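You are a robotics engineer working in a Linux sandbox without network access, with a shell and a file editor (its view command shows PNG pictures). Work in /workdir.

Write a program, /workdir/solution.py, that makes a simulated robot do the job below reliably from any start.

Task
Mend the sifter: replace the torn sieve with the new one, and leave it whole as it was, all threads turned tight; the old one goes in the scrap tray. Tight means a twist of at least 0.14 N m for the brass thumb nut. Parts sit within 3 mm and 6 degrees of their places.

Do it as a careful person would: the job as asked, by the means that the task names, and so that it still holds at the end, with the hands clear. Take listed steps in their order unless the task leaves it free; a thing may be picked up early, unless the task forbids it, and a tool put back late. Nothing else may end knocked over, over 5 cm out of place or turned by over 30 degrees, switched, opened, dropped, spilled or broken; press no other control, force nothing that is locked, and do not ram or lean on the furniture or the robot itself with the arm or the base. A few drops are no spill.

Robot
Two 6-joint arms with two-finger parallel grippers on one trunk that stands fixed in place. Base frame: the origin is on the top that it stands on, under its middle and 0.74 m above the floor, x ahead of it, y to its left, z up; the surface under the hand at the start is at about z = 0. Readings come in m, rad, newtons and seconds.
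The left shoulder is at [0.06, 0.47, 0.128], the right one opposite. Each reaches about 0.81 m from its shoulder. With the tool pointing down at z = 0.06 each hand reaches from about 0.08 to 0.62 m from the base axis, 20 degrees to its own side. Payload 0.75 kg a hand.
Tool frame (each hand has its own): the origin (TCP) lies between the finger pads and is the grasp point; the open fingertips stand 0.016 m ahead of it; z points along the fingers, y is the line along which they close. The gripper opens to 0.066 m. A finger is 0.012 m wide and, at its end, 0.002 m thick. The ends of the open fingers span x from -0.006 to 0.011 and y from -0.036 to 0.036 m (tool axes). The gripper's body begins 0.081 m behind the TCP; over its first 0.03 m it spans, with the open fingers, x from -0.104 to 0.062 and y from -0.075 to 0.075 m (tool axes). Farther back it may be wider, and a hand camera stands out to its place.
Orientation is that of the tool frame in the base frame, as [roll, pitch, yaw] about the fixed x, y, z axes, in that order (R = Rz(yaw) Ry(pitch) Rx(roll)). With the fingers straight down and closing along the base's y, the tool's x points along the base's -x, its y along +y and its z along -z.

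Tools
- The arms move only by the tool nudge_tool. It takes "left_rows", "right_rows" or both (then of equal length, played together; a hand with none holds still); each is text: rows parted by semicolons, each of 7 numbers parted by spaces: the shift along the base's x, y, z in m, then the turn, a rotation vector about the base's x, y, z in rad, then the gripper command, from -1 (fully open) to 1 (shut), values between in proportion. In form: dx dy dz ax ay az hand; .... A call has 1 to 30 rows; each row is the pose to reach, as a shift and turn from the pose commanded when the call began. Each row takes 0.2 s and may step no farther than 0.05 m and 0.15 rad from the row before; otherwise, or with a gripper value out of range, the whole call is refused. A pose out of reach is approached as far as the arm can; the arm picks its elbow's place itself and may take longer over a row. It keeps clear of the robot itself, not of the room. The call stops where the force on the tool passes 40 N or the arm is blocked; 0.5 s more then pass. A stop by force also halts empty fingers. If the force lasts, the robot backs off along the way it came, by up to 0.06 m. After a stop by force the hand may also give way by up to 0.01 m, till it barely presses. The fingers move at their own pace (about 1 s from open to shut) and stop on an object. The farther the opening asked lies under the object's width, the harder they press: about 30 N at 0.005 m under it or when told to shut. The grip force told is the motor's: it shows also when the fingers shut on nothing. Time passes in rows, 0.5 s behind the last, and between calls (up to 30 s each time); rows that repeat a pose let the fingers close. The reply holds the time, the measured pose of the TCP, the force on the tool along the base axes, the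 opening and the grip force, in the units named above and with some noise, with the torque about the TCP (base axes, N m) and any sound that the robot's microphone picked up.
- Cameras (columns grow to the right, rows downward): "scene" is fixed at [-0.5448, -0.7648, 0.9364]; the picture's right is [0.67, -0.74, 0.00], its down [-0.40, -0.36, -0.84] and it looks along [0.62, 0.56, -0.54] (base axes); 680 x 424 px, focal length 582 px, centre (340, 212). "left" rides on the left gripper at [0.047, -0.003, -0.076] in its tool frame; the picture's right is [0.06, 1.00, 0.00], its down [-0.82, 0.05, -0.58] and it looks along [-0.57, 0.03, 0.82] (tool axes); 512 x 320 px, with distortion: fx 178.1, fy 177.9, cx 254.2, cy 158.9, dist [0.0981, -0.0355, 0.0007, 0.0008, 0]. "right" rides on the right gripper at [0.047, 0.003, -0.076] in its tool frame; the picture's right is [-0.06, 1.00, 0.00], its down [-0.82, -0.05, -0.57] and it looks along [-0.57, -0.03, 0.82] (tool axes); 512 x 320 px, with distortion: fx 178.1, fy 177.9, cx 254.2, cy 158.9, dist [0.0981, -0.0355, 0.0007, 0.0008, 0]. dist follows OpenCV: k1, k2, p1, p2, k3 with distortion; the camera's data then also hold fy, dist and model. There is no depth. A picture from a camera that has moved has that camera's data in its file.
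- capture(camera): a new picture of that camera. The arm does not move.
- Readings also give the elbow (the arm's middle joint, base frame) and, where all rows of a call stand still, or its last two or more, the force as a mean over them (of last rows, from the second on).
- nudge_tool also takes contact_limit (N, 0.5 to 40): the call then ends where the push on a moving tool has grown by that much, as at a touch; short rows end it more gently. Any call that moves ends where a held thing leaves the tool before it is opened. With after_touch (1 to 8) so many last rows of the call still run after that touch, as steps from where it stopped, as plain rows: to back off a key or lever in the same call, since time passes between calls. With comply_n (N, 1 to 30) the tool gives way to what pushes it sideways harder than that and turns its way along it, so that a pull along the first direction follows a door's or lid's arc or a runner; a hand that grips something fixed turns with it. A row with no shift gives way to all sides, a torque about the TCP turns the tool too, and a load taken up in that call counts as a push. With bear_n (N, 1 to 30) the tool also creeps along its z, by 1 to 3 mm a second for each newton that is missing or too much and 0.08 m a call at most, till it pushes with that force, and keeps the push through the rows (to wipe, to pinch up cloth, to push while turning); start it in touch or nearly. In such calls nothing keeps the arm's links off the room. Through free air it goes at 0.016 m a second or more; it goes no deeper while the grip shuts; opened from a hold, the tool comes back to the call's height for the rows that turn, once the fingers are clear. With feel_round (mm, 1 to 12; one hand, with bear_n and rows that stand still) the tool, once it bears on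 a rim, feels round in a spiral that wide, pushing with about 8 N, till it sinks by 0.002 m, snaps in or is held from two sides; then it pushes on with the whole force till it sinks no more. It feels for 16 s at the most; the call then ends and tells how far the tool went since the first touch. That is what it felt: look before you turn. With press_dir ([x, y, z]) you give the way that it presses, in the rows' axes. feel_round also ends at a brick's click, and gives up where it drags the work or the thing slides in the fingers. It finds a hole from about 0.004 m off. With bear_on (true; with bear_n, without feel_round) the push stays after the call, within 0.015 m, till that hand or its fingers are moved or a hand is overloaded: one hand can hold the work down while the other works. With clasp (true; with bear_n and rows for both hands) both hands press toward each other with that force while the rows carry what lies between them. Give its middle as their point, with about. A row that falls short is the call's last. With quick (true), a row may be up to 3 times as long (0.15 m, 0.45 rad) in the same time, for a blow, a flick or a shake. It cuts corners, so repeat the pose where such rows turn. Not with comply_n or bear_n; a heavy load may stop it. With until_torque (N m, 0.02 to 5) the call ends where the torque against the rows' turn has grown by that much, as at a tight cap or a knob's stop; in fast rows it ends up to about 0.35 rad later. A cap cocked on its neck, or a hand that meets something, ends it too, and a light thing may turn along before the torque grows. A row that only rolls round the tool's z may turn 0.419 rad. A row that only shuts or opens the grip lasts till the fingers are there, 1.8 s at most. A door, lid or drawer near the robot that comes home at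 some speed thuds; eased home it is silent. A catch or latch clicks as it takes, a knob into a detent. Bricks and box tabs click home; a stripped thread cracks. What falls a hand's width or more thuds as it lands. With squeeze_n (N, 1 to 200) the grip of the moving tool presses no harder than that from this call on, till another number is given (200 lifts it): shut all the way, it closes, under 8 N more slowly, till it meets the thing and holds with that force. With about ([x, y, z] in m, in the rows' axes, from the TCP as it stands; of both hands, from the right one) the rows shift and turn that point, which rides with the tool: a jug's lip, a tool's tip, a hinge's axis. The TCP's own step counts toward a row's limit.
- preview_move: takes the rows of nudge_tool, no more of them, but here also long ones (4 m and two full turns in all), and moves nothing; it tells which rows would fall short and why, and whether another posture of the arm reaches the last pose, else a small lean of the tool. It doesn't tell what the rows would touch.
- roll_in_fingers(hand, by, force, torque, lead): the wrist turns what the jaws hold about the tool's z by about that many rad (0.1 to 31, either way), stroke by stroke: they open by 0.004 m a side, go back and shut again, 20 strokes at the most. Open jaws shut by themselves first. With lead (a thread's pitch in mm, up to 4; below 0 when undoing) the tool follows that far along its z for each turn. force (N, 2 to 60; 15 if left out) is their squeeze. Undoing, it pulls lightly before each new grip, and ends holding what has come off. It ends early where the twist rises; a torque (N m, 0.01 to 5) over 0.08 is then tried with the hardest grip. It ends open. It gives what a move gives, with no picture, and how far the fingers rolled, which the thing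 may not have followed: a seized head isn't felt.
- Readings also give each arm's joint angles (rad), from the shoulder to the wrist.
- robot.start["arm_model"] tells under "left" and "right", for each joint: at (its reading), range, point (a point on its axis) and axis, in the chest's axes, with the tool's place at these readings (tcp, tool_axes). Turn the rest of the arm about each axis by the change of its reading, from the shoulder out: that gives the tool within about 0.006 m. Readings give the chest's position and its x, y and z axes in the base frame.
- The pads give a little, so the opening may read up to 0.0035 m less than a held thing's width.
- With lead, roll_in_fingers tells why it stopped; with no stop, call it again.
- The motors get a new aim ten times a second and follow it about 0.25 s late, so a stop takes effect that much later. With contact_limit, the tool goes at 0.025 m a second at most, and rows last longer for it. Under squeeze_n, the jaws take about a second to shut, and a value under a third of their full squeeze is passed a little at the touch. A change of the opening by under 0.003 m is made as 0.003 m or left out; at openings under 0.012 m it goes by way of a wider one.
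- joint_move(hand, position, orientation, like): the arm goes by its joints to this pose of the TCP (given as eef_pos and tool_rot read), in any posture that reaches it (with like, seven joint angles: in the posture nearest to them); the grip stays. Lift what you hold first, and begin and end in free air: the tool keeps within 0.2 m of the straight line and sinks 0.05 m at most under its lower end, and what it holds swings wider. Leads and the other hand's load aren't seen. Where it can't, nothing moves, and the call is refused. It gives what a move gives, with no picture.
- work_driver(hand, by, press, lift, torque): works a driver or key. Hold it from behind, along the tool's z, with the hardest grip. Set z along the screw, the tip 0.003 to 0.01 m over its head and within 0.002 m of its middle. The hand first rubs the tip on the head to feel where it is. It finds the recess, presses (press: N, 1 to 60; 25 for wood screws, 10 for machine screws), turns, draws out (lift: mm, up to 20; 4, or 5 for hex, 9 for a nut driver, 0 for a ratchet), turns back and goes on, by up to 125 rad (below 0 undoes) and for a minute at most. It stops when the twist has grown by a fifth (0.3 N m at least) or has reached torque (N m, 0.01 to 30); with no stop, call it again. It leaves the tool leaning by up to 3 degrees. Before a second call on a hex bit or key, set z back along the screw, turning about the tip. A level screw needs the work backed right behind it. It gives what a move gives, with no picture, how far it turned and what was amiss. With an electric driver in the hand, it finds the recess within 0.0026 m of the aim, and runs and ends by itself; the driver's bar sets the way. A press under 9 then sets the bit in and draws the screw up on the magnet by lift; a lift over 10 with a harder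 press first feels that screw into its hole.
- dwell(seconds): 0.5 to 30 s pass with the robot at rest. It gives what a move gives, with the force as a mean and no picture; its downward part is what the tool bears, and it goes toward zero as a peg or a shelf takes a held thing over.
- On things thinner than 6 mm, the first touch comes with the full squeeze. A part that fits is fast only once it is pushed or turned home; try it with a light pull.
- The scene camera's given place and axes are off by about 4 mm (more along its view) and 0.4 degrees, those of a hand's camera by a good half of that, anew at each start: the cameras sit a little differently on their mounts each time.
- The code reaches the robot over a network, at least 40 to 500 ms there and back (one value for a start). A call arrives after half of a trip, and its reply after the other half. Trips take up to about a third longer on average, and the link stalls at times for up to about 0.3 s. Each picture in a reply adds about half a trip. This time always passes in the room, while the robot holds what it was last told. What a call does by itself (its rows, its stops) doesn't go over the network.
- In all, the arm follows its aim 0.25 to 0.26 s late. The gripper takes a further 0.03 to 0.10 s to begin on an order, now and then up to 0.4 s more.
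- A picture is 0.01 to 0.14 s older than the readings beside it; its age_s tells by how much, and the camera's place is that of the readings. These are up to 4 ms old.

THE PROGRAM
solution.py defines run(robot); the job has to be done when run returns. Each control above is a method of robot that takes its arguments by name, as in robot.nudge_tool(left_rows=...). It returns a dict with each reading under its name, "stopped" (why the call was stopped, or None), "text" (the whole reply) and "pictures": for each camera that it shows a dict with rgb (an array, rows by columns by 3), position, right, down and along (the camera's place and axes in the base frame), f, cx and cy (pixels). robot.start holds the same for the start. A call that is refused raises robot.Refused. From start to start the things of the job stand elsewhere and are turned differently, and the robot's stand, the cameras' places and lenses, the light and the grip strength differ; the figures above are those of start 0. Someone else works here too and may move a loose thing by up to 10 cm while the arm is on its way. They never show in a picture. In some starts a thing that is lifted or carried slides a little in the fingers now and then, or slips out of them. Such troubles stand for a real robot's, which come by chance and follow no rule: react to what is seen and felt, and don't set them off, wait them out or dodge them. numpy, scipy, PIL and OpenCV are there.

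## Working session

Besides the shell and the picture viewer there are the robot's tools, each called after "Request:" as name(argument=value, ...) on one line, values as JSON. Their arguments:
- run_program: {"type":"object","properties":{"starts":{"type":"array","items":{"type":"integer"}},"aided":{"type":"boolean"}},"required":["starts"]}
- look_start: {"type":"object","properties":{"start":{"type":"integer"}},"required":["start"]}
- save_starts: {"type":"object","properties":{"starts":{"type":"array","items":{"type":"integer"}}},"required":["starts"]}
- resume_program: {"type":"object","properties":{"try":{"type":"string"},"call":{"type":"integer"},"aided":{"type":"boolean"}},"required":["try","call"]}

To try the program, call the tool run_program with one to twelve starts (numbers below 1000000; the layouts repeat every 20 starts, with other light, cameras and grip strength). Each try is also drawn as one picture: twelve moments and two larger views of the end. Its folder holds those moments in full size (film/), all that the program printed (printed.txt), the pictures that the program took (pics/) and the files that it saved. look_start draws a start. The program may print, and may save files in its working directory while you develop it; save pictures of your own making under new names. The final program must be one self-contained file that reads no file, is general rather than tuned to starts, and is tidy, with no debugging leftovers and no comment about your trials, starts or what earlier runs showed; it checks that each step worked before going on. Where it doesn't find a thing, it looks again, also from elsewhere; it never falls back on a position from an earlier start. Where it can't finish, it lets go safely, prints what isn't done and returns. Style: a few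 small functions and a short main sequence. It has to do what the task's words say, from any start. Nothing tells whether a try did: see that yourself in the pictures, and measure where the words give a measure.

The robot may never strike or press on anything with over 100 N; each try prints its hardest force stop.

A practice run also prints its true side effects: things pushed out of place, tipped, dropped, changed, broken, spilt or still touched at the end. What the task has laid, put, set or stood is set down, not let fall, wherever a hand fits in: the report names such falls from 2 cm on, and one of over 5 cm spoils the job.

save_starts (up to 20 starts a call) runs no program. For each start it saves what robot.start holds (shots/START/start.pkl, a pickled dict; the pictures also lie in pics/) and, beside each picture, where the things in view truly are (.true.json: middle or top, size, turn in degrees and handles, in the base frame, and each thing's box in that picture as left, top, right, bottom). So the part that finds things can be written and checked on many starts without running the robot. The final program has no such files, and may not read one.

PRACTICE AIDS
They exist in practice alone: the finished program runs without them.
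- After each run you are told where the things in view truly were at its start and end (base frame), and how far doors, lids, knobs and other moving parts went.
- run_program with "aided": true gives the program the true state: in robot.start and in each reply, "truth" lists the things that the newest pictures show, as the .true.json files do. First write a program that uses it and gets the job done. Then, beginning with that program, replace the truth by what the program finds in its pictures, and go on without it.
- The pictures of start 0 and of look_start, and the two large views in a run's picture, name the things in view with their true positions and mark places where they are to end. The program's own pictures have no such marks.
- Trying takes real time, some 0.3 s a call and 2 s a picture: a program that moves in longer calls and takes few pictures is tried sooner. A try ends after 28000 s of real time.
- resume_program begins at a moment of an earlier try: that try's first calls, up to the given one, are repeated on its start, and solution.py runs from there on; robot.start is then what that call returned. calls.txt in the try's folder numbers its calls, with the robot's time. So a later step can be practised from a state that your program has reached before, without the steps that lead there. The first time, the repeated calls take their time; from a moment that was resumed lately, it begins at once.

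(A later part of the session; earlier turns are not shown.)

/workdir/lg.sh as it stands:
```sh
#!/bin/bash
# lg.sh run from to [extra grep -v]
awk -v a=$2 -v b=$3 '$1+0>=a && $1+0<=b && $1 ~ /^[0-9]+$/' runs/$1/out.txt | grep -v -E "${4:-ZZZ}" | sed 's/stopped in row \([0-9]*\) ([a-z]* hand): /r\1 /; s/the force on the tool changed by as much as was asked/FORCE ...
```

```bash
cd /workdir && n=$(grep -m1 -E "SLIPPED" runs/017_start14/out.txt | awk '{print $1}'); ./lg.sh 017_start14 $((n-8)) $((n+10)) "trimmed" | sed 's/T new.*sweeper/T sw/; s/ nut .*//' | cut -c1-120; echo; ./lg.sh 017_start12 20 135 "trimmed|glimpse|level|measure" | sed 's/T new.*sweeper/T sw/; s/ torn .*//' | cut -c1-120 | tail -n 34
```

```text
140 204 T sw [315, -59, 104] -93.0 0
140 204 held sweeper q 0.79 [3.75 -0.32 7.07] [0.18 -0.21 -3.18] w 0.0272
142 210 stopped: r5 the held thing left the tool (meas) [319.1 -60.3 221.5] [-1.1, -2.2, -1.2]
142 210 SLIPPED sweeper [319.1 -60.3 221.5]
146 214 T sw [326, -55, 126] -90.0 50
146 214 glimpse sifter s 1.22 [317.86 -66.54 103.99] 0
148 216 T sw [326, -55, 126] -90.0 50
148 216 glimpse sifter s 1.38 [317.86 -66.54 103.99] 0
148 216 measure sifter q 0.95 [317.63 -66.25 104.13] [-0.15 -0.25 0. ]
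148 216 level right [317.12 -65.95 104.14] [1.44 -1.77 0. ]
150 217 T sw [326, -55, 126] -90.0 50
150 217 glimpse sifter s 1.15 [317.12 -63.95 104.14] 0
150 217 measure sifter q 0.96 [317.18 -66.25 104.02] [0.01 0.13 0. ]
150 217 level right [317.34 -66.27 104.02] [1.43 -1.9 0. ]
151 217 T sw [326, -55, 126] -90.0 50
151 217 on post? sweeper q 0.39 s 0.06 [-0.72 2.14 19.77] -118.6

 39 60 T sw [315, -8, 104] -90.0 0 nut [315, -10, 132] -90.0 0
 40 60 T sw [315, -8, 104] -90.0 0 nut [315, -10, 132] -90.0 0
 40 60 on post? thumb nut q 0.81 s 0.50 [-0.11 -0.26 0.19] -0.0
 45 67 T sw [315, -8, 104] -90.0 0 nut [315, -10, 132] -90.0 0
 45 67 on post? thumb nut q 0.84 s 0.50 [0.02 -0.71 0.9 ] -0.0
 54 80 undo 0 rise 0.9 w 0.0251 [0.3, -0.04, -0.12] [-2.6, -4.4, -0.3]
 57 86 T sw [315, -8, 104] -90.0 0 nut [315, -10, 133] -171.0 0
 57 86 on post? thumb nut q 0.75 s 0.50 [0.08 -0.78 1.64] -0.0
 62 95 undo 1 rise 1.6 w 0.0272 [-0.1, -0.06, -0.07] [1.1, 3.8, 4.7]
 65 100 T sw [315, -8, 104] -90.0 0 nut [315, -10, 133] 127.0 0
 65 100 on post? thumb nut q 0.79 s 0.50 [0.02 -0.85 2.31] -0.0
 72 112 undo 2 rise 2.3 w 0.0253 [-0.14, 0.05, -0.03] [0.4, 0.9, 7.1]
 75 117 T sw [315, -8, 104] -90.0 0 nut [315, -10, 134] 55.0 0
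 75 117 on post? thumb nut q 0.79 s 0.50 [0.05 -0.9 3.04] -0.0
 79 125 undo 3 rise 3.0 w 0.0271 [-0.17, -0.06, -0.06] [-1.9, -2.1, 0.8]
 82 130 T sw [315, -8, 104] -90.0 0 nut [315, -10, 135] -6.0 0
 82 130 on post? thumb nut q 0.80 s 0.50 [-0.01 -0.89 3.97] 0.0
 85 137 undo 4 rise 4.0 w 0.0253 [0.05, -0.04, -0.1] [2.2, 4.3, 0.3]
 88 142 T sw [315, -8, 104] -90.0 0 nut [315, -10, 136] -80.0 0
 88 142 on post? thumb nut q 0.77 s 0.50 [-0.02 -1.02 4.61] 0.0
 94 152 undo 5 rise 4.6 w 0.0271 [-0.11, 0.02, -0.07] [1.5, 2.8, 7.4]
 97 157 T sw [315, -8, 104] -90.0 0 nut [315, -10, 137] -141.0 0
 97 157 on post? thumb nut q 0.82 s 0.50 [-0.02 -1. 5.36] 0.0
105 169 undo 6 rise 5.4 w 0.0253 [-0.04, -0.03, -0.04] [-0.6, -0.8, -0.6]
108 174 T sw [315, -8, 104] -90.0 0 nut [315, -10, 137] 145.0 0
108 174 on post? thumb nut q 0.79 s 0.50 [-0. -0.97 6.31] 0.0
112 182 undo 7 rise 6.3 w 0.0254 [-0.12, 0.09, -0.04] [-1.1, -2.5, 5.9]
115 187 T sw [315, -8, 104] -90.0 0 nut [315, -10, 138] 98.0 0
115 187 on post? thumb nut q 0.77 s 0.50 [0.12 -0.67 6.57] 0.0
124 201 undo 8 rise 6.6 w 0.0274 [-0.11, 0.03, -0.06] [2.7, 4.6, 3.8]
130 209 T sw [315, -8, 104] -90.0 0 nut [315, -10, 138] 33.0 0
131 209 T sw [315, -8, 104] -90.0 0 nut [315, -10, 138] 33.0 0
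131 209 on post? thumb nut q 0.80 s 0.39 [0.08 -0.13 6.45] -0.0
131 209 pick thumb nut right [314.87 -8.69 150.75]
```

```bash
cd /workdir && ls && wc -l main.py && sed -n 1,330p main.py
```

```text
__pycache__
an1.py
an2.py
an3.py
an4.py
arm.py
build.py
dev.py
devtail.py
dry.py
ed.py
edit1.py
exp1.py
fit1.py
kin.py
lg.sh
lib.py
main.py
main_014.py
main_016.py
main_017.py
mont.py
mv.py
ortho.py
out.txt
pics
rp.py
runs
shots
show.py
solution.py
start0
t1.py
t10.py
t11.py
t12.py
t13.py
t14.py
t2.py
t3.py
t4.py
t5.py
t6.py
t7.py
t8.py
t9.py
tail.txt
tmp
v3.py
vis.py
vis2.py
837 main.py
"""Mends the sifter: nut and sweeper off, torn sieve into the tray, new sieve in, all put back."""
from collections import namedtuple
from contextlib import suppress
from dataclasses import dataclass

import cv2
import numpy as np
from scipy.spatial.transform import Rotation as Rot

UP = np.array([0.0, 0.0, 1.0])
FLAT = np.array([1.0, 1.0, 0.0])
LEVEL = Rot.identity()
DOWN = Rot.from_euler("xyz", [np.pi, 0, np.pi])

EDGE, STEP, BAR = 0, 1, 2  # outline marks: any edge, dark-to-light edge, middle of a yellow bar
FIXED, FIRM, LOOSE, FREE = 1e8, 3e4, 1e3, 1e2  # how firmly a fit keeps the tilt that it was given

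TIP = 0.0165  # fingertips ahead of the TCP
JOINTS = [0, 1, 3, 4, 5, 6]  # the readings that belong to real joints
PLAY = np.array([0.0035, 0.012, 0.007, 0.003, 0.003, 0.004])  # lag of each joint behind its command
SWING = 2.6  # the wrist rolls this far to each side
RIM_HEIGHT = 0.1046
POST = 0.0324  # top of the post above the rim
THREAD = 0.006  # rise of the nut until it is free
CARRY = 0.175  # height at which anything passes over the sifter
TIGHT = 0.14  # the twist that the nut must have


class Stuck(Exception):
    """The job cannot go on."""


class Slipped(Exception):
    """The hand has lost its part, or did not get it."""


# ---------------------------------------------------------------- shapes

def unit(v):
    return v / (np.linalg.norm(v, axis=-1, keepdims=True) + 1e-12)


def apart(a, b):
    return np.linalg.norm((a - b) * FLAT, axis=-1)


def turn(angle):
    return Rot.from_rotvec(angle * UP)


def yaw_of(rot):
    x = rot.apply([1.0, 0, 0])
    return np.arctan2(x[1], x[0])


def swing(a, b):
    """The least rotation that takes direction a to direction b."""
    axis = np.cross(a, b)
    return Rot.from_rotvec(unit(axis) * np.arctan2(np.linalg.norm(axis), a @ b))


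def ramp(x, low, high):
    return np.clip(2 * (x - low) / (high - low) - 1, -1, 1)


def ring(radius, height, n=16, kind=EDGE, width=0.0):
    """Marks along a circle. A mark is a row: point, tangent, kind, and how far outside a second edge runs."""
    a = np.linspace(0, 2 * np.pi, n, endpoint=False)
    c, s, one = np.cos(a), np.sin(a), np.ones(n)
    return np.c_[radius * c, radius * s, height * one, -s, c, 0 * one, kind * one, width * one]


def line(a, b, n, kind):
    return np.c_[np.linspace(a, b, n), np.tile(unit(b - a), (n, 1)), np.full(n, kind), np.zeros(n)]


def square(half, n=8):
    corners = np.array([[1, 1, 0], [-1, 1, 0], [-1, -1, 0], [1, -1, 0], [1, 1, 0]]) * half
    return np.vstack([line(a, b, n + 2, EDGE)[1:-1] for a, b in zip(corners, corners[1:])])


def spokes(degrees, inner, outer, height, n):
    ways = [np.array([np.cos(a), np.sin(a), 0]) for a in np.radians(degrees)]
    return np.vstack([line(inner * w + height * UP, outer * w + height * UP, n, BAR) for w in ways])


def finger(width, side):
    """Corners of a finger's silhouette in the tool frame."""
    corners = [[0.0129, 0.0088, -0.0035], [0.0089, 0, TIP], [-0.0014, 0, TIP], [-0.0117, 0.0026, -0.0135]]
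    return (np.array(corners) + [0, width / 2, 0]) * [1, side, 1]


@dataclass(eq=False)
class Part:
    """A thing of the job. Its origin is the middle of the top of its hub or rim."""
    name: str
    radius: float
    foot: float  # its lowest point below the origin
    paint: list  # (tone, weight, marks): what it looks like from afar, the hub's colour first
    outline: np.ndarray = None  # its edges, for measuring from near
    hub: float = 0.0  # length of its hub
    seat: float = 0.0  # its origin above the rim when it sits on the post
    grip: float = 0.0  # how far the fingertips reach below the origin
    period: float = 0.0  # the turn in degrees after which it looks the same; 0 if it is round
    hover: tuple = (0.06, 0.02)  # the fingertips' heights above the origin for measuring it
    owed: str = ""  # what is still to be done with it
    on_post: bool = False
    pos: np.ndarray = None
    rot: Rot = LEVEL
    heading: float = 0.0  # how it was turned on the post, None until that is seen
    rest: np.ndarray = None  # where it may be stood

    @property
    def wide(self):
        """Whether it hides the sifter's rim when held over it."""
        return self.radius > 0.065


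Fit = namedtuple("Fit", "merit share pos rot")  # share: the part of the marks that agree with the picture
Things = namedtuple("Things", "stand tray nut sweeper torn new")


def make_things():
    def hole(radius):
        return [("light", 0.4, ring(radius + 0.003, 0, 8)), ("light", -0.4, ring(radius - 0.002, 0, 8))]

    sieve = np.vstack([ring(0.014, 0, 40), ring(0.0053, 0, 16), ring(0.0665, -0.0345, 160, width=-0.0055)])
    bars = np.vstack([spokes([90], 0.02, 0.042, -0.009, 10), spokes([30, 150, 270], 0.038, 0.055, -0.047, 10)])
    stand = Part("sifter", 0.082, RIM_HEIGHT,
                 [("light", 0.8, ring(0.072, 0, 32)), ("light", -0.8, ring(0.066, 0, 32)),
                  ("grey", 0.4, ring(0.072, 0, 32)), ("grey", -0.2, ring(0.078, 0, 32)), ("grey", -0.1, ring(0.088, 0))],
                 ring(0.0699, 0, 200, STEP, 0.0038), hover=(0.1, 0.06))
    tray = Part("scrap tray", 0.13, 0.03,
                [("red", 0.3, square(0.08)), ("red", 0.3, square(0.09)), ("red", -0.2, square(0.095)),
                 ("red", -0.2, square(0.11))], period=90, hover=(0.17,))
    nut = Part("thumb nut", 0.014, 0.014,
               [("brass", 0.5, ring(0.01, 0)), ("grey", -0.3, ring(0.023, 0)), ("brass", -0.2, ring(0.023, 0))] + hole(0.0032),
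               np.vstack([ring(0.014, 0, 60), ring(0.0032, 0, 20), ring(0.014, -0.014, 60)]),
               hub=0.014, seat=0.0344, grip=0.0095, on_post=True, owed="back on the post and tight")
    sweeper = Part("sweeper", 0.062, 0.054,
                   [("yellow", 0.2, ring(0.01, 0, 8)), ("yellow", 0.2, bars[:10:2]), ("yellow", 0.3, bars[10::3]),
                    ("grey", -0.2, ring(0.07, -0.05, 8))] + hole(0.0055),
                   np.vstack([ring(0.014, 0, 60), ring(0.0055, 0, 24), bars]),
                   hub=0.02, seat=0.0194, grip=0.011, period=360, heading=None, on_post=True, owed="back on the new sieve")
    torn = Part("torn sieve", 0.0665, 0.04,
                [("grey", -0.1, ring(0.01, 0)), ("pale", 0.9, ring(0.054, -0.035, 24)),
                 ("pale", -0.9, ring(0.072, -0.035, 24))] + hole(0.0053),
                sieve, hub=0.04, seat=-0.0006, grip=0.02, on_post=True, owed="in the scrap tray")
    new = Part("new sieve", 0.0665, 0.04,
               [("blue", 0.4, ring(0.01, 0)), ("grey", 0.3, ring(0.06, -0.035, 24)),
                ("grey", -0.3, ring(0.074, -0.035, 24))],
               sieve, hub=0.04, seat=-0.0006, grip=0.02, owed="in the sifter")
    return Things(stand, tray, nut, sweeper, torn, new)


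# ---------------------------------------------------------------- pictures

class View:
    """A hand camera's picture, taken from `place` with the picture's axes as columns of `axes`."""

    def __init__(self, picture, place, axes):
        self.place, self.axes, self.lens = place, axes, picture["dist"]
        self.focal = np.array([picture["f"], picture["fy"]])
        self.centre = np.array([picture["cx"], picture["cy"]])
        self.rgb = cv2.GaussianBlur(np.asarray(picture["rgb"], np.float32), (0, 0), 0.7)
        self.clear = np.pad(np.ones(np.subtract(self.rgb.shape[:2], 4), np.float32), 2)
        r, g, b = np.moveaxis(np.log(self.rgb + 10), 2, 0)
        self.tone = {"yellow": ramp(g - b, 0.42, 0.7), "red": ramp(r - g, 0.33, 0.48), "blue": ramp(b - r, 0.2, 0.5),
                     "grey": ramp(np.hypot(r - g, g - b - 0.03), 0.27, 0.15), "pale": ramp(r - b, 0.7, 0.0), "light": g}
        self.tone["brass"] = np.maximum(self.tone["yellow"], ramp(self.rgb[..., 1], 210, 240))

    def project(self, points):
        x, y, z = np.moveaxis((points - self.place) @ self.axes, -1, 0)
        x, y = x / np.maximum(z, 1e-3), y / np.maximum(z, 1e-3)
        r = np.minimum(x * x + y * y, 2.6)
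        k1, k2, p1, p2, k3 = self.lens
        gain = 1 + r * (k1 + r * (k2 + r * k3))
        return np.stack([x * gain + 2 * p1 * x * y + p2 * (r + 2 * x * x),
                         y * gain + p1 * (r + 2 * y * y) + 2 * p2 * x * y], -1) * self.focal + self.centre

    @staticmethod
    def sample(image, pixels):
        return cv2.remap(image, pixels.astype(np.float32), None, cv2.INTER_LINEAR)

    def seen(self, pixels):
        return self.sample(self.clear, pixels[None])[0] > 0.99

    def hide(self, polygon):
        polygon = np.clip(polygon, -2000, 2000).round().astype(np.int32)
        cv2.fillPoly(self.clear, [polygon], 0)
        cv2.polylines(self.clear, [polygon], True, 0, 4)

    def hide_body(self, points):
        self.hide(cv2.convexHull(self.project(points).astype(np.float32)))

    def search(self, paint, around, half, rots):
        """Best score, place and rotation for a paint within a level square."""
        span = np.linspace(-half, half, 1 + 2 * min(round(half / 0.002), 80 if len(rots) == 1 else 36))
        grid = around + np.stack(np.meshgrid(span, span, [0.0]), -1).reshape(-1, 3)
        tones = {tone: np.dstack([self.tone[tone] * self.clear, self.clear]) for tone, _, _ in paint}
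        found = []
        for rot in rots:
            score, shown = 0, 1
            for tone, weight, marks in paint:
                total, share = self.sample(tones[tone], self.project(grid[:, None] + rot.apply(marks[:, :3]))).mean(1).T
                score, shown = score + weight * total / (share + 1e-6), np.minimum(shown, share)
            score = score * np.clip(shown / 0.3 - 0.7, 0, 1)
            found.append((score.max(), grid[score.argmax()], rot))
        return max(found, key=lambda f: f[0])

    def trace(self, outline, pos, rot, reach):
        """Looks for each mark within `reach` pixels across its line."""
        points, tangents, bars = pos + rot.apply(outline[:, :3]), rot.apply(outline[:, 3:6]), outline[:, 6] == BAR
        pixels = self.project(points)
        second = self.project(points + np.cross(tangents, rot.apply(UP)) * outline[:, 7:])
        normals = unit(self.project(points + 1e-4 * tangents) - pixels)[:, ::-1] * [-1, 1]
        steps = np.arange(-reach, reach + 0.01, 0.25)
        across = normals[:, None] * steps[:, None]

        def rise(start):
            middle, half = start[:, None] + across, normals[:, None] / 2
            return self.sample(self.rgb, middle + half) - self.sample(self.rgb, middle - half)

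        own, other = rise(pixels), rise(second)
        own = np.where(outline[:, 6:7] == STEP, np.maximum(own.mean(2), 0), np.sqrt(np.mean(own ** 2, 2)))
        other = np.where(outline[:, 7:] == 0, own, np.sqrt(np.mean(other ** 2, 2)))
        strength = (np.sqrt(own) + np.sqrt(other)) ** 2 / 4
        if bars.any():
            yellow = cv2.GaussianBlur(self.tone["yellow"], (0, 0), 2.5)
            strength[bars] = 20 * self.sample(yellow, pixels[bars, None] + across[bars]) + 15
        best = np.argmax(strength * (1 - 0.4 * ~bars[:, None] * (steps / reach) ** 2), 1)
        peak = strength[np.arange(len(best)), best]
        weight = (np.abs(steps - steps[best, None]) < 1.3) * np.maximum(strength - 0.6 * peak[:, None], 0)
        found = pixels + normals * (weight @ steps / (weight.sum(1) + 1e-9))[:, None]
        visible = self.seen(pixels) & self.seen(second)
        ok = visible & self.seen(found) & (peak > 2) & (best > 0) & (best < len(steps) - 1)
        return found, normals, peak, visible, ok

    def fit(self, outline, pos, rot, stiff, reaches=(6, 4, 3, 2)):
        """Fits an outline to the picture, starting from a pose."""
        eye = rot.inv().apply(self.place - pos)
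        at_top = outline[:, :3] + (eye - outline[:, :3]) * outline[:, 2:3] / (outline[:, 2:3] - eye[2])
        behind_hub = (outline[:, 2] < -0.008) & (apart(at_top, 0) < 0.0155)
        outline = outline[~behind_hub]
        prior, x = np.array([100, 100, 100, stiff, stiff, FREE if BAR in outline[:, 6] else FIXED]), np.zeros(6)

        def pose(x):
            return pos + x[:3], rot * Rot.from_rotvec(x[3:])

        def miss(x):
            p, r = pose(x)
            return np.sum((self.project(p + r.apply(outline[ok, :3])) - found[ok]) * normals[ok], 1)

        for reach in reaches:
            found, normals, peak, visible, ok = self.trace(outline, *pose(x), reach)
            if ok.sum() < 12:
                return Fit(0.0, 0.0, pos, rot)
            for _ in range(4):
                m = miss(x)
                jac = np.stack([(miss(x + d) - m) / 1e-5 for d in np.eye(6) * 1e-5], 1)
                trusted = jac.T / (1 + (m / (0.2 * reach)) ** 2)
                x = x - np.linalg.solve(trusted @ jac + np.diag(prior), trusted @ m + prior * x)
        agree = (np.abs(miss(x)) < 0.7) / max(visible.sum(), len(outline) / 5)
        return Fit(agree @ np.sqrt(peak[ok]), agree.sum(), *pose(x))

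    def best_fit(self, outline, guesses, stiff):
        return max((self.fit(outline, pos, rot, stiff) for pos, rot in guesses), key=lambda fit: fit.merit)

    def along_ray(self, pos, heights):
        """Points that look like `pos` but lie higher or lower."""
        ray = (self.place - pos) / (self.place - pos)[2]
        return [pos + ray * height for height in heights]


# ---------------------------------------------------------------- arms

class Arm:
    """One arm. Poses are its readings, with the lean of the readings against the true vertical taken out."""

    def __init__(self, robot, side):
        self.robot, self.side, self.sign = robot, side, 1 if side == "left" else -1
        self.model, self.chest = robot.start["arm_model"][side], np.array(robot.start["chest position"])
        self.note(robot.start)
        self.shoulder = np.array([0.06, 0.47 * self.sign, 0.128])
        self.camera = np.array([0.047, -0.003 * self.sign, -0.075])
        self.hand = -1.0
        self.aim = -UP  # commanded direction of the fingers
        self.slack = np.zeros(6)  # how far each joint's command leads the joint
        self.tilt = LEVEL  # correction of the readings
        self.floor = 0.0  # height of the table in the readings
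        self.load = None  # the held part; `hold` is its pose in the tool frame
        self.hold = None

    def note(self, reply):
        def reading(name):
            return np.array(reply[f"{self.side}_{name}"])
        self.pos, self.read = reading("eef_pos"), Rot.from_euler("xyz", reading("tool_rot"))
        self.joints, self.width = reading("joint angles")[JOINTS], float(reading("width"))
        self.reply = reply  #dbg

    @property
    def rot(self):
        return self.tilt * self.read

    def forward(self, joints):
        """Place, rotation and Jacobian of the tool at these joint angles."""
        at, points, axes = (np.array(self.model[key])[JOINTS] for key in ("at", "point", "axis"))
        rot, shift = LEVEL, self.chest
        for i, angle in enumerate(joints - at):
            axes[i], points[i] = rot.apply(unit(axes[i])), rot.apply(points[i]) + shift
            joint = Rot.from_rotvec(axes[i] * angle)
            rot, shift = joint * rot, joint.apply(shift - points[i]) + points[i]
        pos = rot.apply(self.model["tcp"]) + shift
        return pos, rot, np.vstack([np.cross(axes, pos - points).T, axes.T])

    def jacobian_after(self, step):
        joints = self.joints.copy()
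        pos, rot, jac = self.forward(joints)
        goal, goal_rot = pos + step[:3], Rot.from_rotvec(step[3:]) * rot
        for _ in range(12):
            rest = np.r_[goal - pos, (goal_rot * rot.inv()).as_rotvec()]
            joints += np.clip(np.linalg.solve(jac.T @ jac + 1e-4 * np.eye(6), jac.T @ rest), -0.3, 0.3)
            pos, rot, jac = self.forward(joints)
        return jac

    def attitude(self, *places, yaw=0.0):
        """Fingers down and camera to the outside, leaning just enough to reach all these places."""
        for lean in np.arange(0, 0.75, 0.05):
            wrist = 0.2 * np.array([0, self.sign * np.sin(lean), np.cos(lean)])
            if all(np.linalg.norm(place + wrist - self.shoulder) < 0.58 for place in places):
```

```bash
cd /workdir && sed -n 330,900p main.py
```

```text
            if all(np.linalg.norm(place + wrist - self.shoulder) < 0.58 for place in places):
                break
        return turn(yaw - self.sign * np.pi / 2) * Rot.from_euler("y", -lean) * DOWN

    def send(self, rows, **options):
        """Plays rows; gives the reason if they were stopped."""
        text = ";".join(" ".join(f"{v:.5f}" for v in [*row, self.hand]) for row in rows)
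        reply = self.robot.nudge_tool(**{f"{self.side}_rows": text}, **options)
        self.note(reply)
        self.aim = Rot.from_rotvec(rows[-1][3:]).apply(self.aim)
        if reply["stopped"]: log("    stopped:", reply["stopped"], self.pos * 1e3, reply[self.side + "_wrist_force"])  #dbg
        stopped = reply["stopped"] or ""
        if "now the measured one" in stopped or self.aim @ self.read.apply(UP) < np.cos(0.06):
            self.aim, self.slack = self.read.apply(UP), np.zeros(6)
        if self.load and self.width < 0.018:
            raise Slipped
        return stopped

    def gap(self, pos, rot):
        return np.r_[pos - self.pos, (self.tilt.inv() * rot * self.read.inv()).as_rotvec()]

    def move(self, pos, rot=None, pace=0.03, **options):
        """Moves in a straight line, allowing for the lag of joints that turn round."""
        gap = self.gap(pos, self.rot if rot is None else rot)
        jac = self.jacobian_after(gap)
        change = np.linalg.lstsq(jac, gap, rcond=None)[0]
        moving = np.abs(change) > [0.002, 0.003, 0.004, 0.004, 0.004, 0.006]
        take = moving * (0.8 * PLAY * np.sign(change) - self.slack)
        self.slack += take
        n = int(np.clip(np.ceil(max(np.linalg.norm(gap[:3]) / pace, np.linalg.norm(gap[3:]) / 0.11)), 1, 29))
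        return self.send([gap * min(k / n, 1) + jac @ take for k in range(1, n + 2)], **options)

    def trim(self, goal, within, point=np.zeros(3)):
        """Brings a point of the tool over a place with the wrist alone, which has the least lag."""
        for _ in range(5):
            off = (goal - self.pos - self.rot.apply(point))[:2]
            if np.linalg.norm(off) < within:
                break
            wrist = self.forward(self.joints)[2][:, 3:5]
            change = np.linalg.solve((wrist[:3] + np.cross(wrist[3:].T, self.rot.apply(point)).T)[:2], off)
            take = (np.abs(change) > 0.001) * (0.002 * np.sign(change) - self.slack[3:5])
            self.slack[3:5] += take
            self.send([wrist @ np.clip(0.8 * change + take, -0.03, 0.03)] * 2)
        log("    trimmed", (goal - self.pos - self.rot.apply(point)) * 1e3)  #dbg

    def settle(self, pos, rot, within):
        """Closes in on a pose."""
        for _ in range(4):
            gap = self.gap(pos, rot)
            if np.linalg.norm(gap[:2]) < 0.0015 and abs(gap[2]) < 0.0015 and np.linalg.norm(gap[3:]) < 0.012:
                break
            self.move(pos, rot)
        self.trim(pos, within)

    def travel(self, pos, rot, height=0.2):
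        """Goes to a pose, crossing over no lower than `height`."""
        if apart(pos, self.pos) > 0.04 or (rot * self.rot.inv()).magnitude() > 0.8:
            if self.pos[2] < height - 0.01:
                self.move(self.pos * FLAT + height * UP, self.rot if self.load else self.attitude(self.pos * FLAT + height * UP))
            if pos[2] < height - 0.01:
                self.move(pos * FLAT + height * UP, rot)
        self.move(pos, rot)

    def go_home(self):
        self.travel(np.array([0.2, 0.3 * self.sign, 0.3]), DOWN, 0.22)

    def wound(self):
        """How far the wrist is rolled from its middle, about the fingers' direction."""
        return self.joints[5] * np.sign(self.forward(self.joints)[2][3:, 5] @ self.aim)

    def roll(self, angle, pace=0.41, **options):
        n = int(np.ceil(abs(angle) / pace)) or 1
        return self.send([np.r_[0, 0, 0, self.aim * angle * k / n] for k in range(1, n + 1)], **options)

    def open(self, width):
        self.load, self.hand = None, 1 - 2 * width / 0.066
        self.send([np.zeros(6)] * 2)

    def let_go(self, rise):
        self.open(0.05)
        self.move(self.pos + rise * UP, pace=0.012)

    def shut(self, force):
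        """Shuts the fingers on a nut or hub."""
        self.hand = 1.0
        self.send([np.zeros(6)] * 2, squeeze_n=force)
        if not 0.02 < self.width < 0.032:
            raise Slipped

    def snap(self):
        picture = self.robot.capture(camera=self.side)["pictures"][self.side]
        axes = self.tilt * Rot.from_matrix(np.array([picture["right"], picture["down"], picture["along"]]).T)
        return View(picture, self.pos + self.rot.apply(self.camera), axes.as_matrix())

    def look(self):
        """A view with the fingers masked."""
        view = self.snap()
        for side in (1, -1):
            back, a, b, heel = view.project(self.pos + self.rot.apply(finger(self.width, side)))
            back, heel, far = a + 2.6 * (back - a), b + 6 * (heel - b), [900 * side, 0]
            view.hide(np.array([back + far, back, a, b, heel, heel + far]))
        return view

    def calibrate(self):
        """Finds where the camera sits on the hand from the outline of the fingertips; tells whether it did."""
        view, outline = self.snap(), []
        for side in (1, -1):
            corners = finger(self.width, side)[::side]
            outline += [line(a, b, n, STEP)[2:-1] for a, b, n in zip(corners, corners[1:], (24, 12, 24))]
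        shifts = [self.rot.apply([x, y, 0]) for x in np.linspace(-0.008, 0.008, 5) for y in np.linspace(-0.008, 0.008, 5)]
        _, share, pos, _ = view.best_fit(np.vstack(outline), [(self.pos + shift, self.rot) for shift in shifts], FIXED)
        if share > 0.6:
            self.camera = self.camera - self.rot.inv().apply(pos - self.pos)
        log("camera", self.side, self.camera * 1e3, "%.2f" % share)  #dbg
        return share > 0.6

    def carrying(self, pos, rot):
        """The tool pose that puts the held part at this pose."""
        tool = rot * self.hold[1].inv()
        return pos - tool.apply(self.hold[0]), tool

    def look_at_load(self):
        """Measures how the part lies in the fingers; gives the view with the part masked."""
        view, part = self.look(), self.load
        pos, rot = self.pos + self.rot.apply(self.hold[0]), self.rot * self.hold[1]
        fit = view.fit(part.outline, pos, rot, LOOSE, (4, 3, 2))
        if fit.share < 0.7:
            pivot = self.pos + self.rot.apply([0.003, 0, 0.01])
            turns = [Rot.from_rotvec(self.rot.apply([0, angle, 0])) for angle in (0, -0.15, 0.15, -0.35, 0.35)]
            guesses = [(pivot + t.apply(pos - pivot) + dz * UP, t * rot) for t in turns for dz in (0, -0.004, -0.008, 0.004)]
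            fit = view.best_fit(part.outline, guesses, LOOSE)
        if fit.share > 0.45:
            pos, rot = fit.pos, fit.rot
            self.hold = self.rot.inv().apply(pos - self.pos), self.rot.inv() * rot
        log("  held", part.name, "q %.2f" % fit.share, self.hold[0] * 1e3, rot.as_rotvec(degrees=True), "w %.4f" % self.width)  #dbg
        part.pos = pos
        view.hide_body(pos + rot.apply(part.outline[part.outline[:, 6] != BAR, :3]))
        return view


# ---------------------------------------------------------------- finding things

def rotations(part, step):
    return [turn(a) for a in np.radians(np.arange(-part.period / 2, part.period / 2, step))] or [LEVEL]


def glimpse(arm, part, stand, around, half):
    """Looks for a thing standing on the table within `half` of a place; gives the view if it is there."""
    view = arm.look()
    if part is not stand:
        view.hide_body(stand.pos + np.vstack([ring(0.082, -RIM_HEIGHT), ring(0.075, 0), ring(0.06, 0.035)])[:, :3])
    floors = (0, -0.008, 0.008) if arm.tilt is LEVEL else (arm.floor,)
    score, pos, rot = max((view.search(part.paint, around * FLAT + (floor + part.foot) * UP, half, rotations(part, 5))
                           for floor in floors), key=lambda found: found[0])
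    log("  glimpse", part.name, "s %.2f" % score, pos * 1e3, "%.0f" % np.degrees(yaw_of(rot)))  #dbg
    if score > 0.45:
        part.pos, part.rot = pos, rot
        return view


def measure(view, part, stiff, *hints):
    """Refines the pose of a thing from near; tells whether its outline is there."""
    places = [*view.along_ray(part.pos, (0, -0.007, 0.007)), *hints]
    fit = view.best_fit(part.outline, [(place, part.rot) for place in places], stiff)
    again = view.best_fit(part.outline, [(fit.pos + step, part.rot) for step in ring(0.004, 0, 4)[:, :3]], stiff)
    _, share, pos, rot = max(fit, again, key=lambda fit: fit.merit)
    log("  measure", part.name, "q %.2f" % share, pos * 1e3, rot.as_rotvec(degrees=True))  #dbg
    found = share > 0.55 and abs(pos[2] - part.pos[2]) < 0.018
    if found:
        part.pos, part.rot = pos, rot
    return found


def level(arm, stand):
    """Takes the sifter's measured axis as the true vertical."""
    fix = swing(stand.rot.apply(UP), UP)
    arm.tilt = fix * arm.tilt
    stand.pos, stand.rot = arm.pos + fix.apply(stand.pos - arm.pos), LEVEL
    arm.floor = stand.pos[2] - RIM_HEIGHT
    log("  level", arm.side, stand.pos * 1e3, arm.tilt.as_rotvec(degrees=True))  #dbg


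def close_in(arm, part, stand, heights):
    """Lowers the open hand over a thing, measuring it at each height; tells whether it stayed in sight."""
    for height in heights:
        over = part.pos * FLAT + (arm.floor + part.foot + TIP + height) * UP
        arm.travel(over, arm.attitude(over, yaw=yaw_of(part.rot)))
        before = part.pos
        view = glimpse(arm, part, stand, before, 0.04)
        if not view or part.outline is not None and not measure(view, part, FREE if part is stand else FIRM, before):
            return False
        if part is stand:
            level(arm, stand)
    return True


def vantages(arm, part):
    """Hand poses to look from, each with the square to search: near the last known place first, then all over."""
    if part.pos is not None:
        for out, height in ((0.4 * part.radius, 0.23), (0.11, 0.26), (-0.07, 0.26)):
            pos = part.pos * FLAT + [0, out * arm.sign, height]
            yield pos, arm.attitude(pos), part.pos, 0.14
    for x, y in ((0.24, 0.13), (0.1, 0.22), (0.3, 0.3), (0.18, 0.06)):
        yield np.array([x, y * arm.sign, 0.29]), DOWN, np.array([0.22, 0.12 * arm.sign, 0]), 0.26


def find(arm, part, stand):
    """Finds a thing that stands on the table, and ends with the hand over it."""
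    is_near = part.pos is not None and apart(part.pos, arm.pos) < 0.03 and arm.pos[2] < part.foot + part.hover[0] + TIP
    if is_near and close_in(arm, part, stand, part.hover[-1:]):
        return
    for pos, rot, around, half in 2 * list(vantages(arm, part)):
        arm.travel(pos, rot)
        if glimpse(arm, part, stand, around, half) and close_in(arm, part, stand, part.hover):
            return
    raise Stuck(f"the {part.name} was not found")


def seen_on_post(view, part, stand):
    """Whether a part sits on the post; if so, notes its pose."""
    seat = stand.pos + part.seat * UP
    rot = view.search(part.paint, seat, 0, rotations(part, 3))[2]
    _, share, pos, rot = view.best_fit(part.outline, [(seat + dz * UP, rot) for dz in (0, 0.003, 0.006, 0.012, 0.02)], FIRM)
    score = view.search(part.paint[:1], pos, 0, [rot])[0]
    log("  on post?", part.name, "q %.2f s %.2f" % (share, score), (pos - seat) * 1e3, "%.1f" % np.degrees(yaw_of(rot)))  #dbg
    part.on_post = share > 0.45 and score > 0 and apart(pos, seat) < 0.003 and pos[2] > seat[2] - 0.004
    if part.on_post:
        part.pos, part.rot = stand.pos * FLAT + pos[2] * UP, rot
    return part.on_post


def locate(arm, part, stand):
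    """Finds a part on the post, if it may be there, or else on the table."""
    if part.on_post or apart(part.pos, stand.pos) < stand.radius:
        for _ in range(2):
            find(arm, stand, stand)
            if seen_on_post(arm.look(), part, stand):
                return
        part.pos = stand.pos
    find(arm, part, stand)


# ---------------------------------------------------------------- handling

def pick(arm, part, stand):
    """Takes a located part by its hub and lifts it high enough to pass over the sifter."""
    raised = arm.floor + CARRY + part.foot
    ends = [place * FLAT + (raised - part.grip + TIP) * UP for place in (part.pos, stand.pos)]
    rot = arm.attitude(*ends, yaw=yaw_of(part.rot))
    pos = part.pos - part.grip / 2 * UP - rot.apply([0.003, 0, TIP - part.grip / 2])
    lift = pos - part.pos[2] * UP
    log("pick", part.name, arm.side, pos * 1e3)  #dbg
    if not part.on_post:
        part.rest = part.pos - (arm.floor + part.foot) * UP
    arm.move(pos + (part.grip + 0.008) * UP, rot)
    arm.move(pos + 0.001 * UP, rot, pace=0.008)
    arm.settle(pos, rot, 0.001)
    arm.shut(20)
    arm.load, arm.hold = part, (arm.rot.inv().apply(part.pos - arm.pos), arm.rot.inv() * part.rot)
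    arm.look_at_load()
    off_post = lift + (stand.pos[2] + POST + part.hub + 0.004) * UP
    if part.on_post and all(arm.move(off_post, rot, pace=0.005, contact_limit=limit) for limit in (14, 18, 22)):
        raise Slipped
    arm.move(lift + raised * UP, rot, pace=0.015)
    part.on_post = False
    arm.look_at_load()


def lower(arm, part, pos):
    """Lowers the held part gently, the mouth of its bore kept over `pos`; tells whether it got down there."""
    for limit in (8, 13):
        arm.trim(pos, 0.0005, arm.hold[0] - arm.hold[1].apply(part.hub * UP))
        drop = (arm.pos + arm.rot.apply(arm.hold[0]) - pos)[2]
        arm.move(arm.pos - (drop + 0.002) * UP, pace=0.005, contact_limit=limit)
        arm.look_at_load()
        log("  lowered", limit, (part.pos - pos) * 1e3, arm.reply[arm.side + "_wrist_force"])  #dbg
        if part.pos[2] - pos[2] < 0.003:
            return True
    return False


def set_down(arm, part):
    """Stands the held part at its resting place."""
    pos = part.rest + (arm.floor + part.foot) * UP
    arm.travel(*arm.carrying(pos + 0.05 * UP, LEVEL), arm.pos[2])
    arm.look_at_load()
    arm.move(*arm.carrying(pos + 0.015 * UP, LEVEL), pace=0.012)
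    lower(arm, part, pos)
    part.rot = LEVEL
    arm.let_go(part.grip + 0.01)


def choose_rests(arm, things):
    """Gives nut and sweeper the two places on this arm's side of the table that leave the most room."""
    spots = np.array([[x, y * arm.sign, 0] for x in np.arange(0.06, 0.36, 0.01) for y in np.arange(0.13, 0.305, 0.01)])
    taken = [(np.zeros(3), 0.1), (arm.shoulder, 0.12), (things.stand.pos, 0.115)]  # with room for the hand
    taken += [(thing.pos, thing.radius) for thing in things if thing.pos is not None]
    room = np.min([apart(spots, pos) - radius - things.sweeper.radius for pos, radius in taken], 0)
    between = apart(spots[:, None], spots) - things.sweeper.radius - 2 * things.nut.radius
    both = np.minimum(np.minimum.outer(room, room + 0.015), between).clip(max=0.018)
    best = np.unravel_index(np.argmax(both - 0.02 * np.add.outer(spots[:, 0], spots[:, 0])), both.shape)
    things.sweeper.rest, things.nut.rest = spots[list(best)]
    log("rests", things.sweeper.rest * 1e3, things.nut.rest * 1e3, "%.3f" % both[best])  #dbg


def sight_post(arm, part, stand):
    """Holds a part over the sifter, a sieve to one side as it hides the rim; tells whether the sifter is still there."""
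    over = stand.pos * FLAT + [-0.08 * part.wide, 0, arm.floor + CARRY + part.foot]
    arm.move(*arm.carrying(over, turn(part.heading)))
    known = stand.pos
    still_there = measure(arm.look_at_load(), stand, FIXED) and apart(stand.pos, known) < 0.008
    stand.pos = known
    return still_there


def slide_on(arm, part, stand, height):
    """Lowers the held part in stages over the post, to `height` above the rim; tells whether it went on."""
    top = POST + part.hub
    arm.move(*arm.carrying(stand.pos * FLAT + part.pos[2] * UP, turn(part.heading)))
    arm.settle(*arm.carrying(stand.pos + (top + 0.022) * UP, turn(part.heading)), 0.003)
    for stage in sorted({top + 0.006, max(top - 0.006, height), height}, reverse=True):
        view = arm.look_at_load()
        if not part.wide:
            measure(view, stand, FIXED)
        if not lower(arm, part, stand.pos + stage * UP):
            arm.send([np.zeros(6)] * 2, bear_n=6, feel_round=3, press_dir=[0, 0, -1])
            log("  felt", arm.reply["text"][-100:].replace("\n", " "))  #dbg
            arm.look_at_load()
            if part.pos[2] - stand.pos[2] - stage > 0.003 and not lower(arm, part, stand.pos + stage * UP):
                return False
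    return True


def mount(arm, part, stand, height):
    """Puts the held part on the post; what will not go on is stood back, and the sifter measured afresh."""
    for _ in range(2):
        if not sight_post(arm, part, stand):
            break
        if slide_on(arm, part, stand, height):
            part.on_post = True
            return arm.let_go(part.grip + 0.01)
        arm.move(arm.pos + (arm.floor + CARRY + part.foot - part.pos[2]) * UP, pace=0.008)
    set_down(arm, part)
    find(arm, stand, stand)


# ---------------------------------------------------------------- the thread

def reach_nut(arm, nut):
    arm.open(0.042)
    arm.settle(nut.pos + (TIP + 0.008) * UP, arm.attitude(), 0.002)
    arm.move(nut.pos + (TIP - nut.grip + 0.001) * UP, arm.attitude(), pace=0.008)


def grip_nut(arm, nut, stand, wound, force):
    """Winds the wrist to `wound` and takes the nut on the post's axis; gives the nut's height above its seat."""
    arm.roll(wound - arm.wound())
    view = arm.look()
    if not (measure(view, stand, FIXED) and seen_on_post(view, nut, stand)):
        raise Slipped
    arm.settle(nut.pos + (TIP - nut.grip) * UP, swing(arm.rot.apply(UP), -UP) * arm.rot, 0.001)
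    arm.shut(force)
    return nut.pos[2] - stand.pos[2] - nut.seat


def leave_nut(arm):
    arm.roll(-arm.wound())
    arm.let_go(0.025)


def unscrew(arm, nut, stand):
    """Turns the nut back until it has risen to the end of its thread, and two strokes more."""
    reach_nut(arm, nut)
    near_end = 0
    for stroke in range(18):
        rise = grip_nut(arm, nut, stand, SWING, 30 if stroke == 0 else 18)
        arm.roll(-2 * SWING)
        log("  undo", stroke, "rise %.1f" % (rise * 1e3), "w %.4f" % arm.width, arm.reply[arm.side + "_wrist_torque"], arm.reply[arm.side + "_wrist_force"])  #dbg
        arm.open(0.042)
        near_end += rise > THREAD - 0.0013
        if near_end == 3:
            return leave_nut(arm)
    raise Stuck("the thumb nut does not come loose")


def screw_on(arm, nut, stand):
    """Runs the nut down until it meets its seat, then turns it slowly with a hard grip until it is tight."""
    reach_nut(arm, nut)
    met = False
    for stroke in range(20):
        low = grip_nut(arm, nut, stand, -SWING, 30 if met else 16) < 0.0015
        if met and low:
            met, tight = False, "torque" in arm.roll(0.7, pace=0.06, until_torque=1.5 * TIGHT)
        else:
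            met, tight = "torque" in arm.roll(2 * SWING, pace=0.2 if low else 0.41, until_torque=0.1), False
        log("  screw", stroke, met, tight, "wound %.2f" % arm.wound(), "w %.4f" % arm.width, arm.reply[arm.side + "_wrist_torque"], arm.reply[arm.side + "_wrist_force"])  #dbg
        arm.open(0.042)
        if tight:
            return leave_nut(arm)
    raise Stuck("the thumb nut does not run down")


# ---------------------------------------------------------------- the job
# Each of these steps looks where its part is, and either finds its work done or has one go at it.

def take_off(arm, part, things):
    locate(arm, part, things.stand)
    if not part.on_post:
        return True
    if part.heading is None:
        part.heading = yaw_of(part.rot)
    if part is things.nut:
        unscrew(arm, part, things.stand)
        locate(arm, part, things.stand)
    pick(arm, part, things.stand)
    set_down(arm, part)


def scrap(arm, part, things):
    find(arm, things.tray, things.stand)
    locate(arm, part, things.stand)
    if apart(part.pos, things.tray.pos) < 0.02:
        return True
    pick(arm, part, things.stand)
    part.rest = things.tray.pos * FLAT + 0.004 * UP
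    set_down(arm, part)


def put_on(arm, part, things):
    stand = things.stand
    locate(arm, part, stand)
    if part.on_post and part is things.nut:
        screw_on(arm, part, stand)
        return True
    askew = abs(yaw_of(part.rot * turn(-part.heading)))
    if part.on_post and abs(part.pos[2] - stand.pos[2] - part.seat) < 0.003 and askew < np.radians(3):
        return True
    pick(arm, part, stand)
    mount(arm, part, stand, part.seat + THREAD * (part is things.nut))


def persist(step, arm, part, things):
    """Repeats a step until it finds its work done; a lost part is sought where the hand was."""
    for _ in range(7):
        try:
            if step(arm, part, things):
                return
        except Slipped:
            log("SLIPPED", part.name, arm.pos * 1e3)  #dbg
            part.pos = arm.pos.copy()
            arm.let_go(0.03)
    raise Stuck(f"the {part.name} could not be brought to its place")


def get_ready(arm):
    arm.go_home()
    for step in ([-0.06, 0, -0.06], [0, -0.08 * arm.sign, 0], [0.06, 0, 0]):
        if arm.calibrate():
            return arm.open(0.05)
        arm.move(arm.pos + step, DOWN)
    raise Stuck(f"the {arm.side} camera does not show the fingers")


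def mend(left, right, things):
    stand, tray, nut, sweeper, torn, new = things
    get_ready(right)
    get_ready(left)
    find(left, stand, stand)
    find(left, new, stand)
    near, working = left if stand.pos[1] > 0.005 else right, left
    for step, arm, part in ((take_off, near, nut), (take_off, near, sweeper), (scrap, right, torn),
                            (put_on, left, new), (put_on, near, sweeper), (put_on, near, nut)):
        if arm is not working:
            working.go_home()
            working = arm
            find(arm, stand, stand)
        if nut.rest is None:
            if arm is right:
                find(arm, tray, stand)
            choose_rests(arm, things)
        log("STEP", step.__name__, part.name)  #dbg
        persist(step, arm, part, things)
        if step is not take_off:
            part.owed = ""


def withdraw(arm):
    """Stands down what the hand still holds, and takes the hand clear."""
    if arm.load:
        with suppress(Slipped):
            arm.move(arm.pos * FLAT + 0.22 * UP, pace=0.01)
            set_down(arm, arm.load)
    arm.open(0.05)
    arm.go_home()


def run(robot):
    arms, things = (Arm(robot, "left"), Arm(robot, "right")), make_things()
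    try:
        mend(*arms, things)
    except (Stuck, robot.Refused) as reason:
        print("Stopped:", reason)
    for arm in arms:
        with suppress(robot.Refused):
            withdraw(arm)
    for part in things:
        if part.owed:
            print(f"Not done: the {part.name} is not {part.owed}")
```

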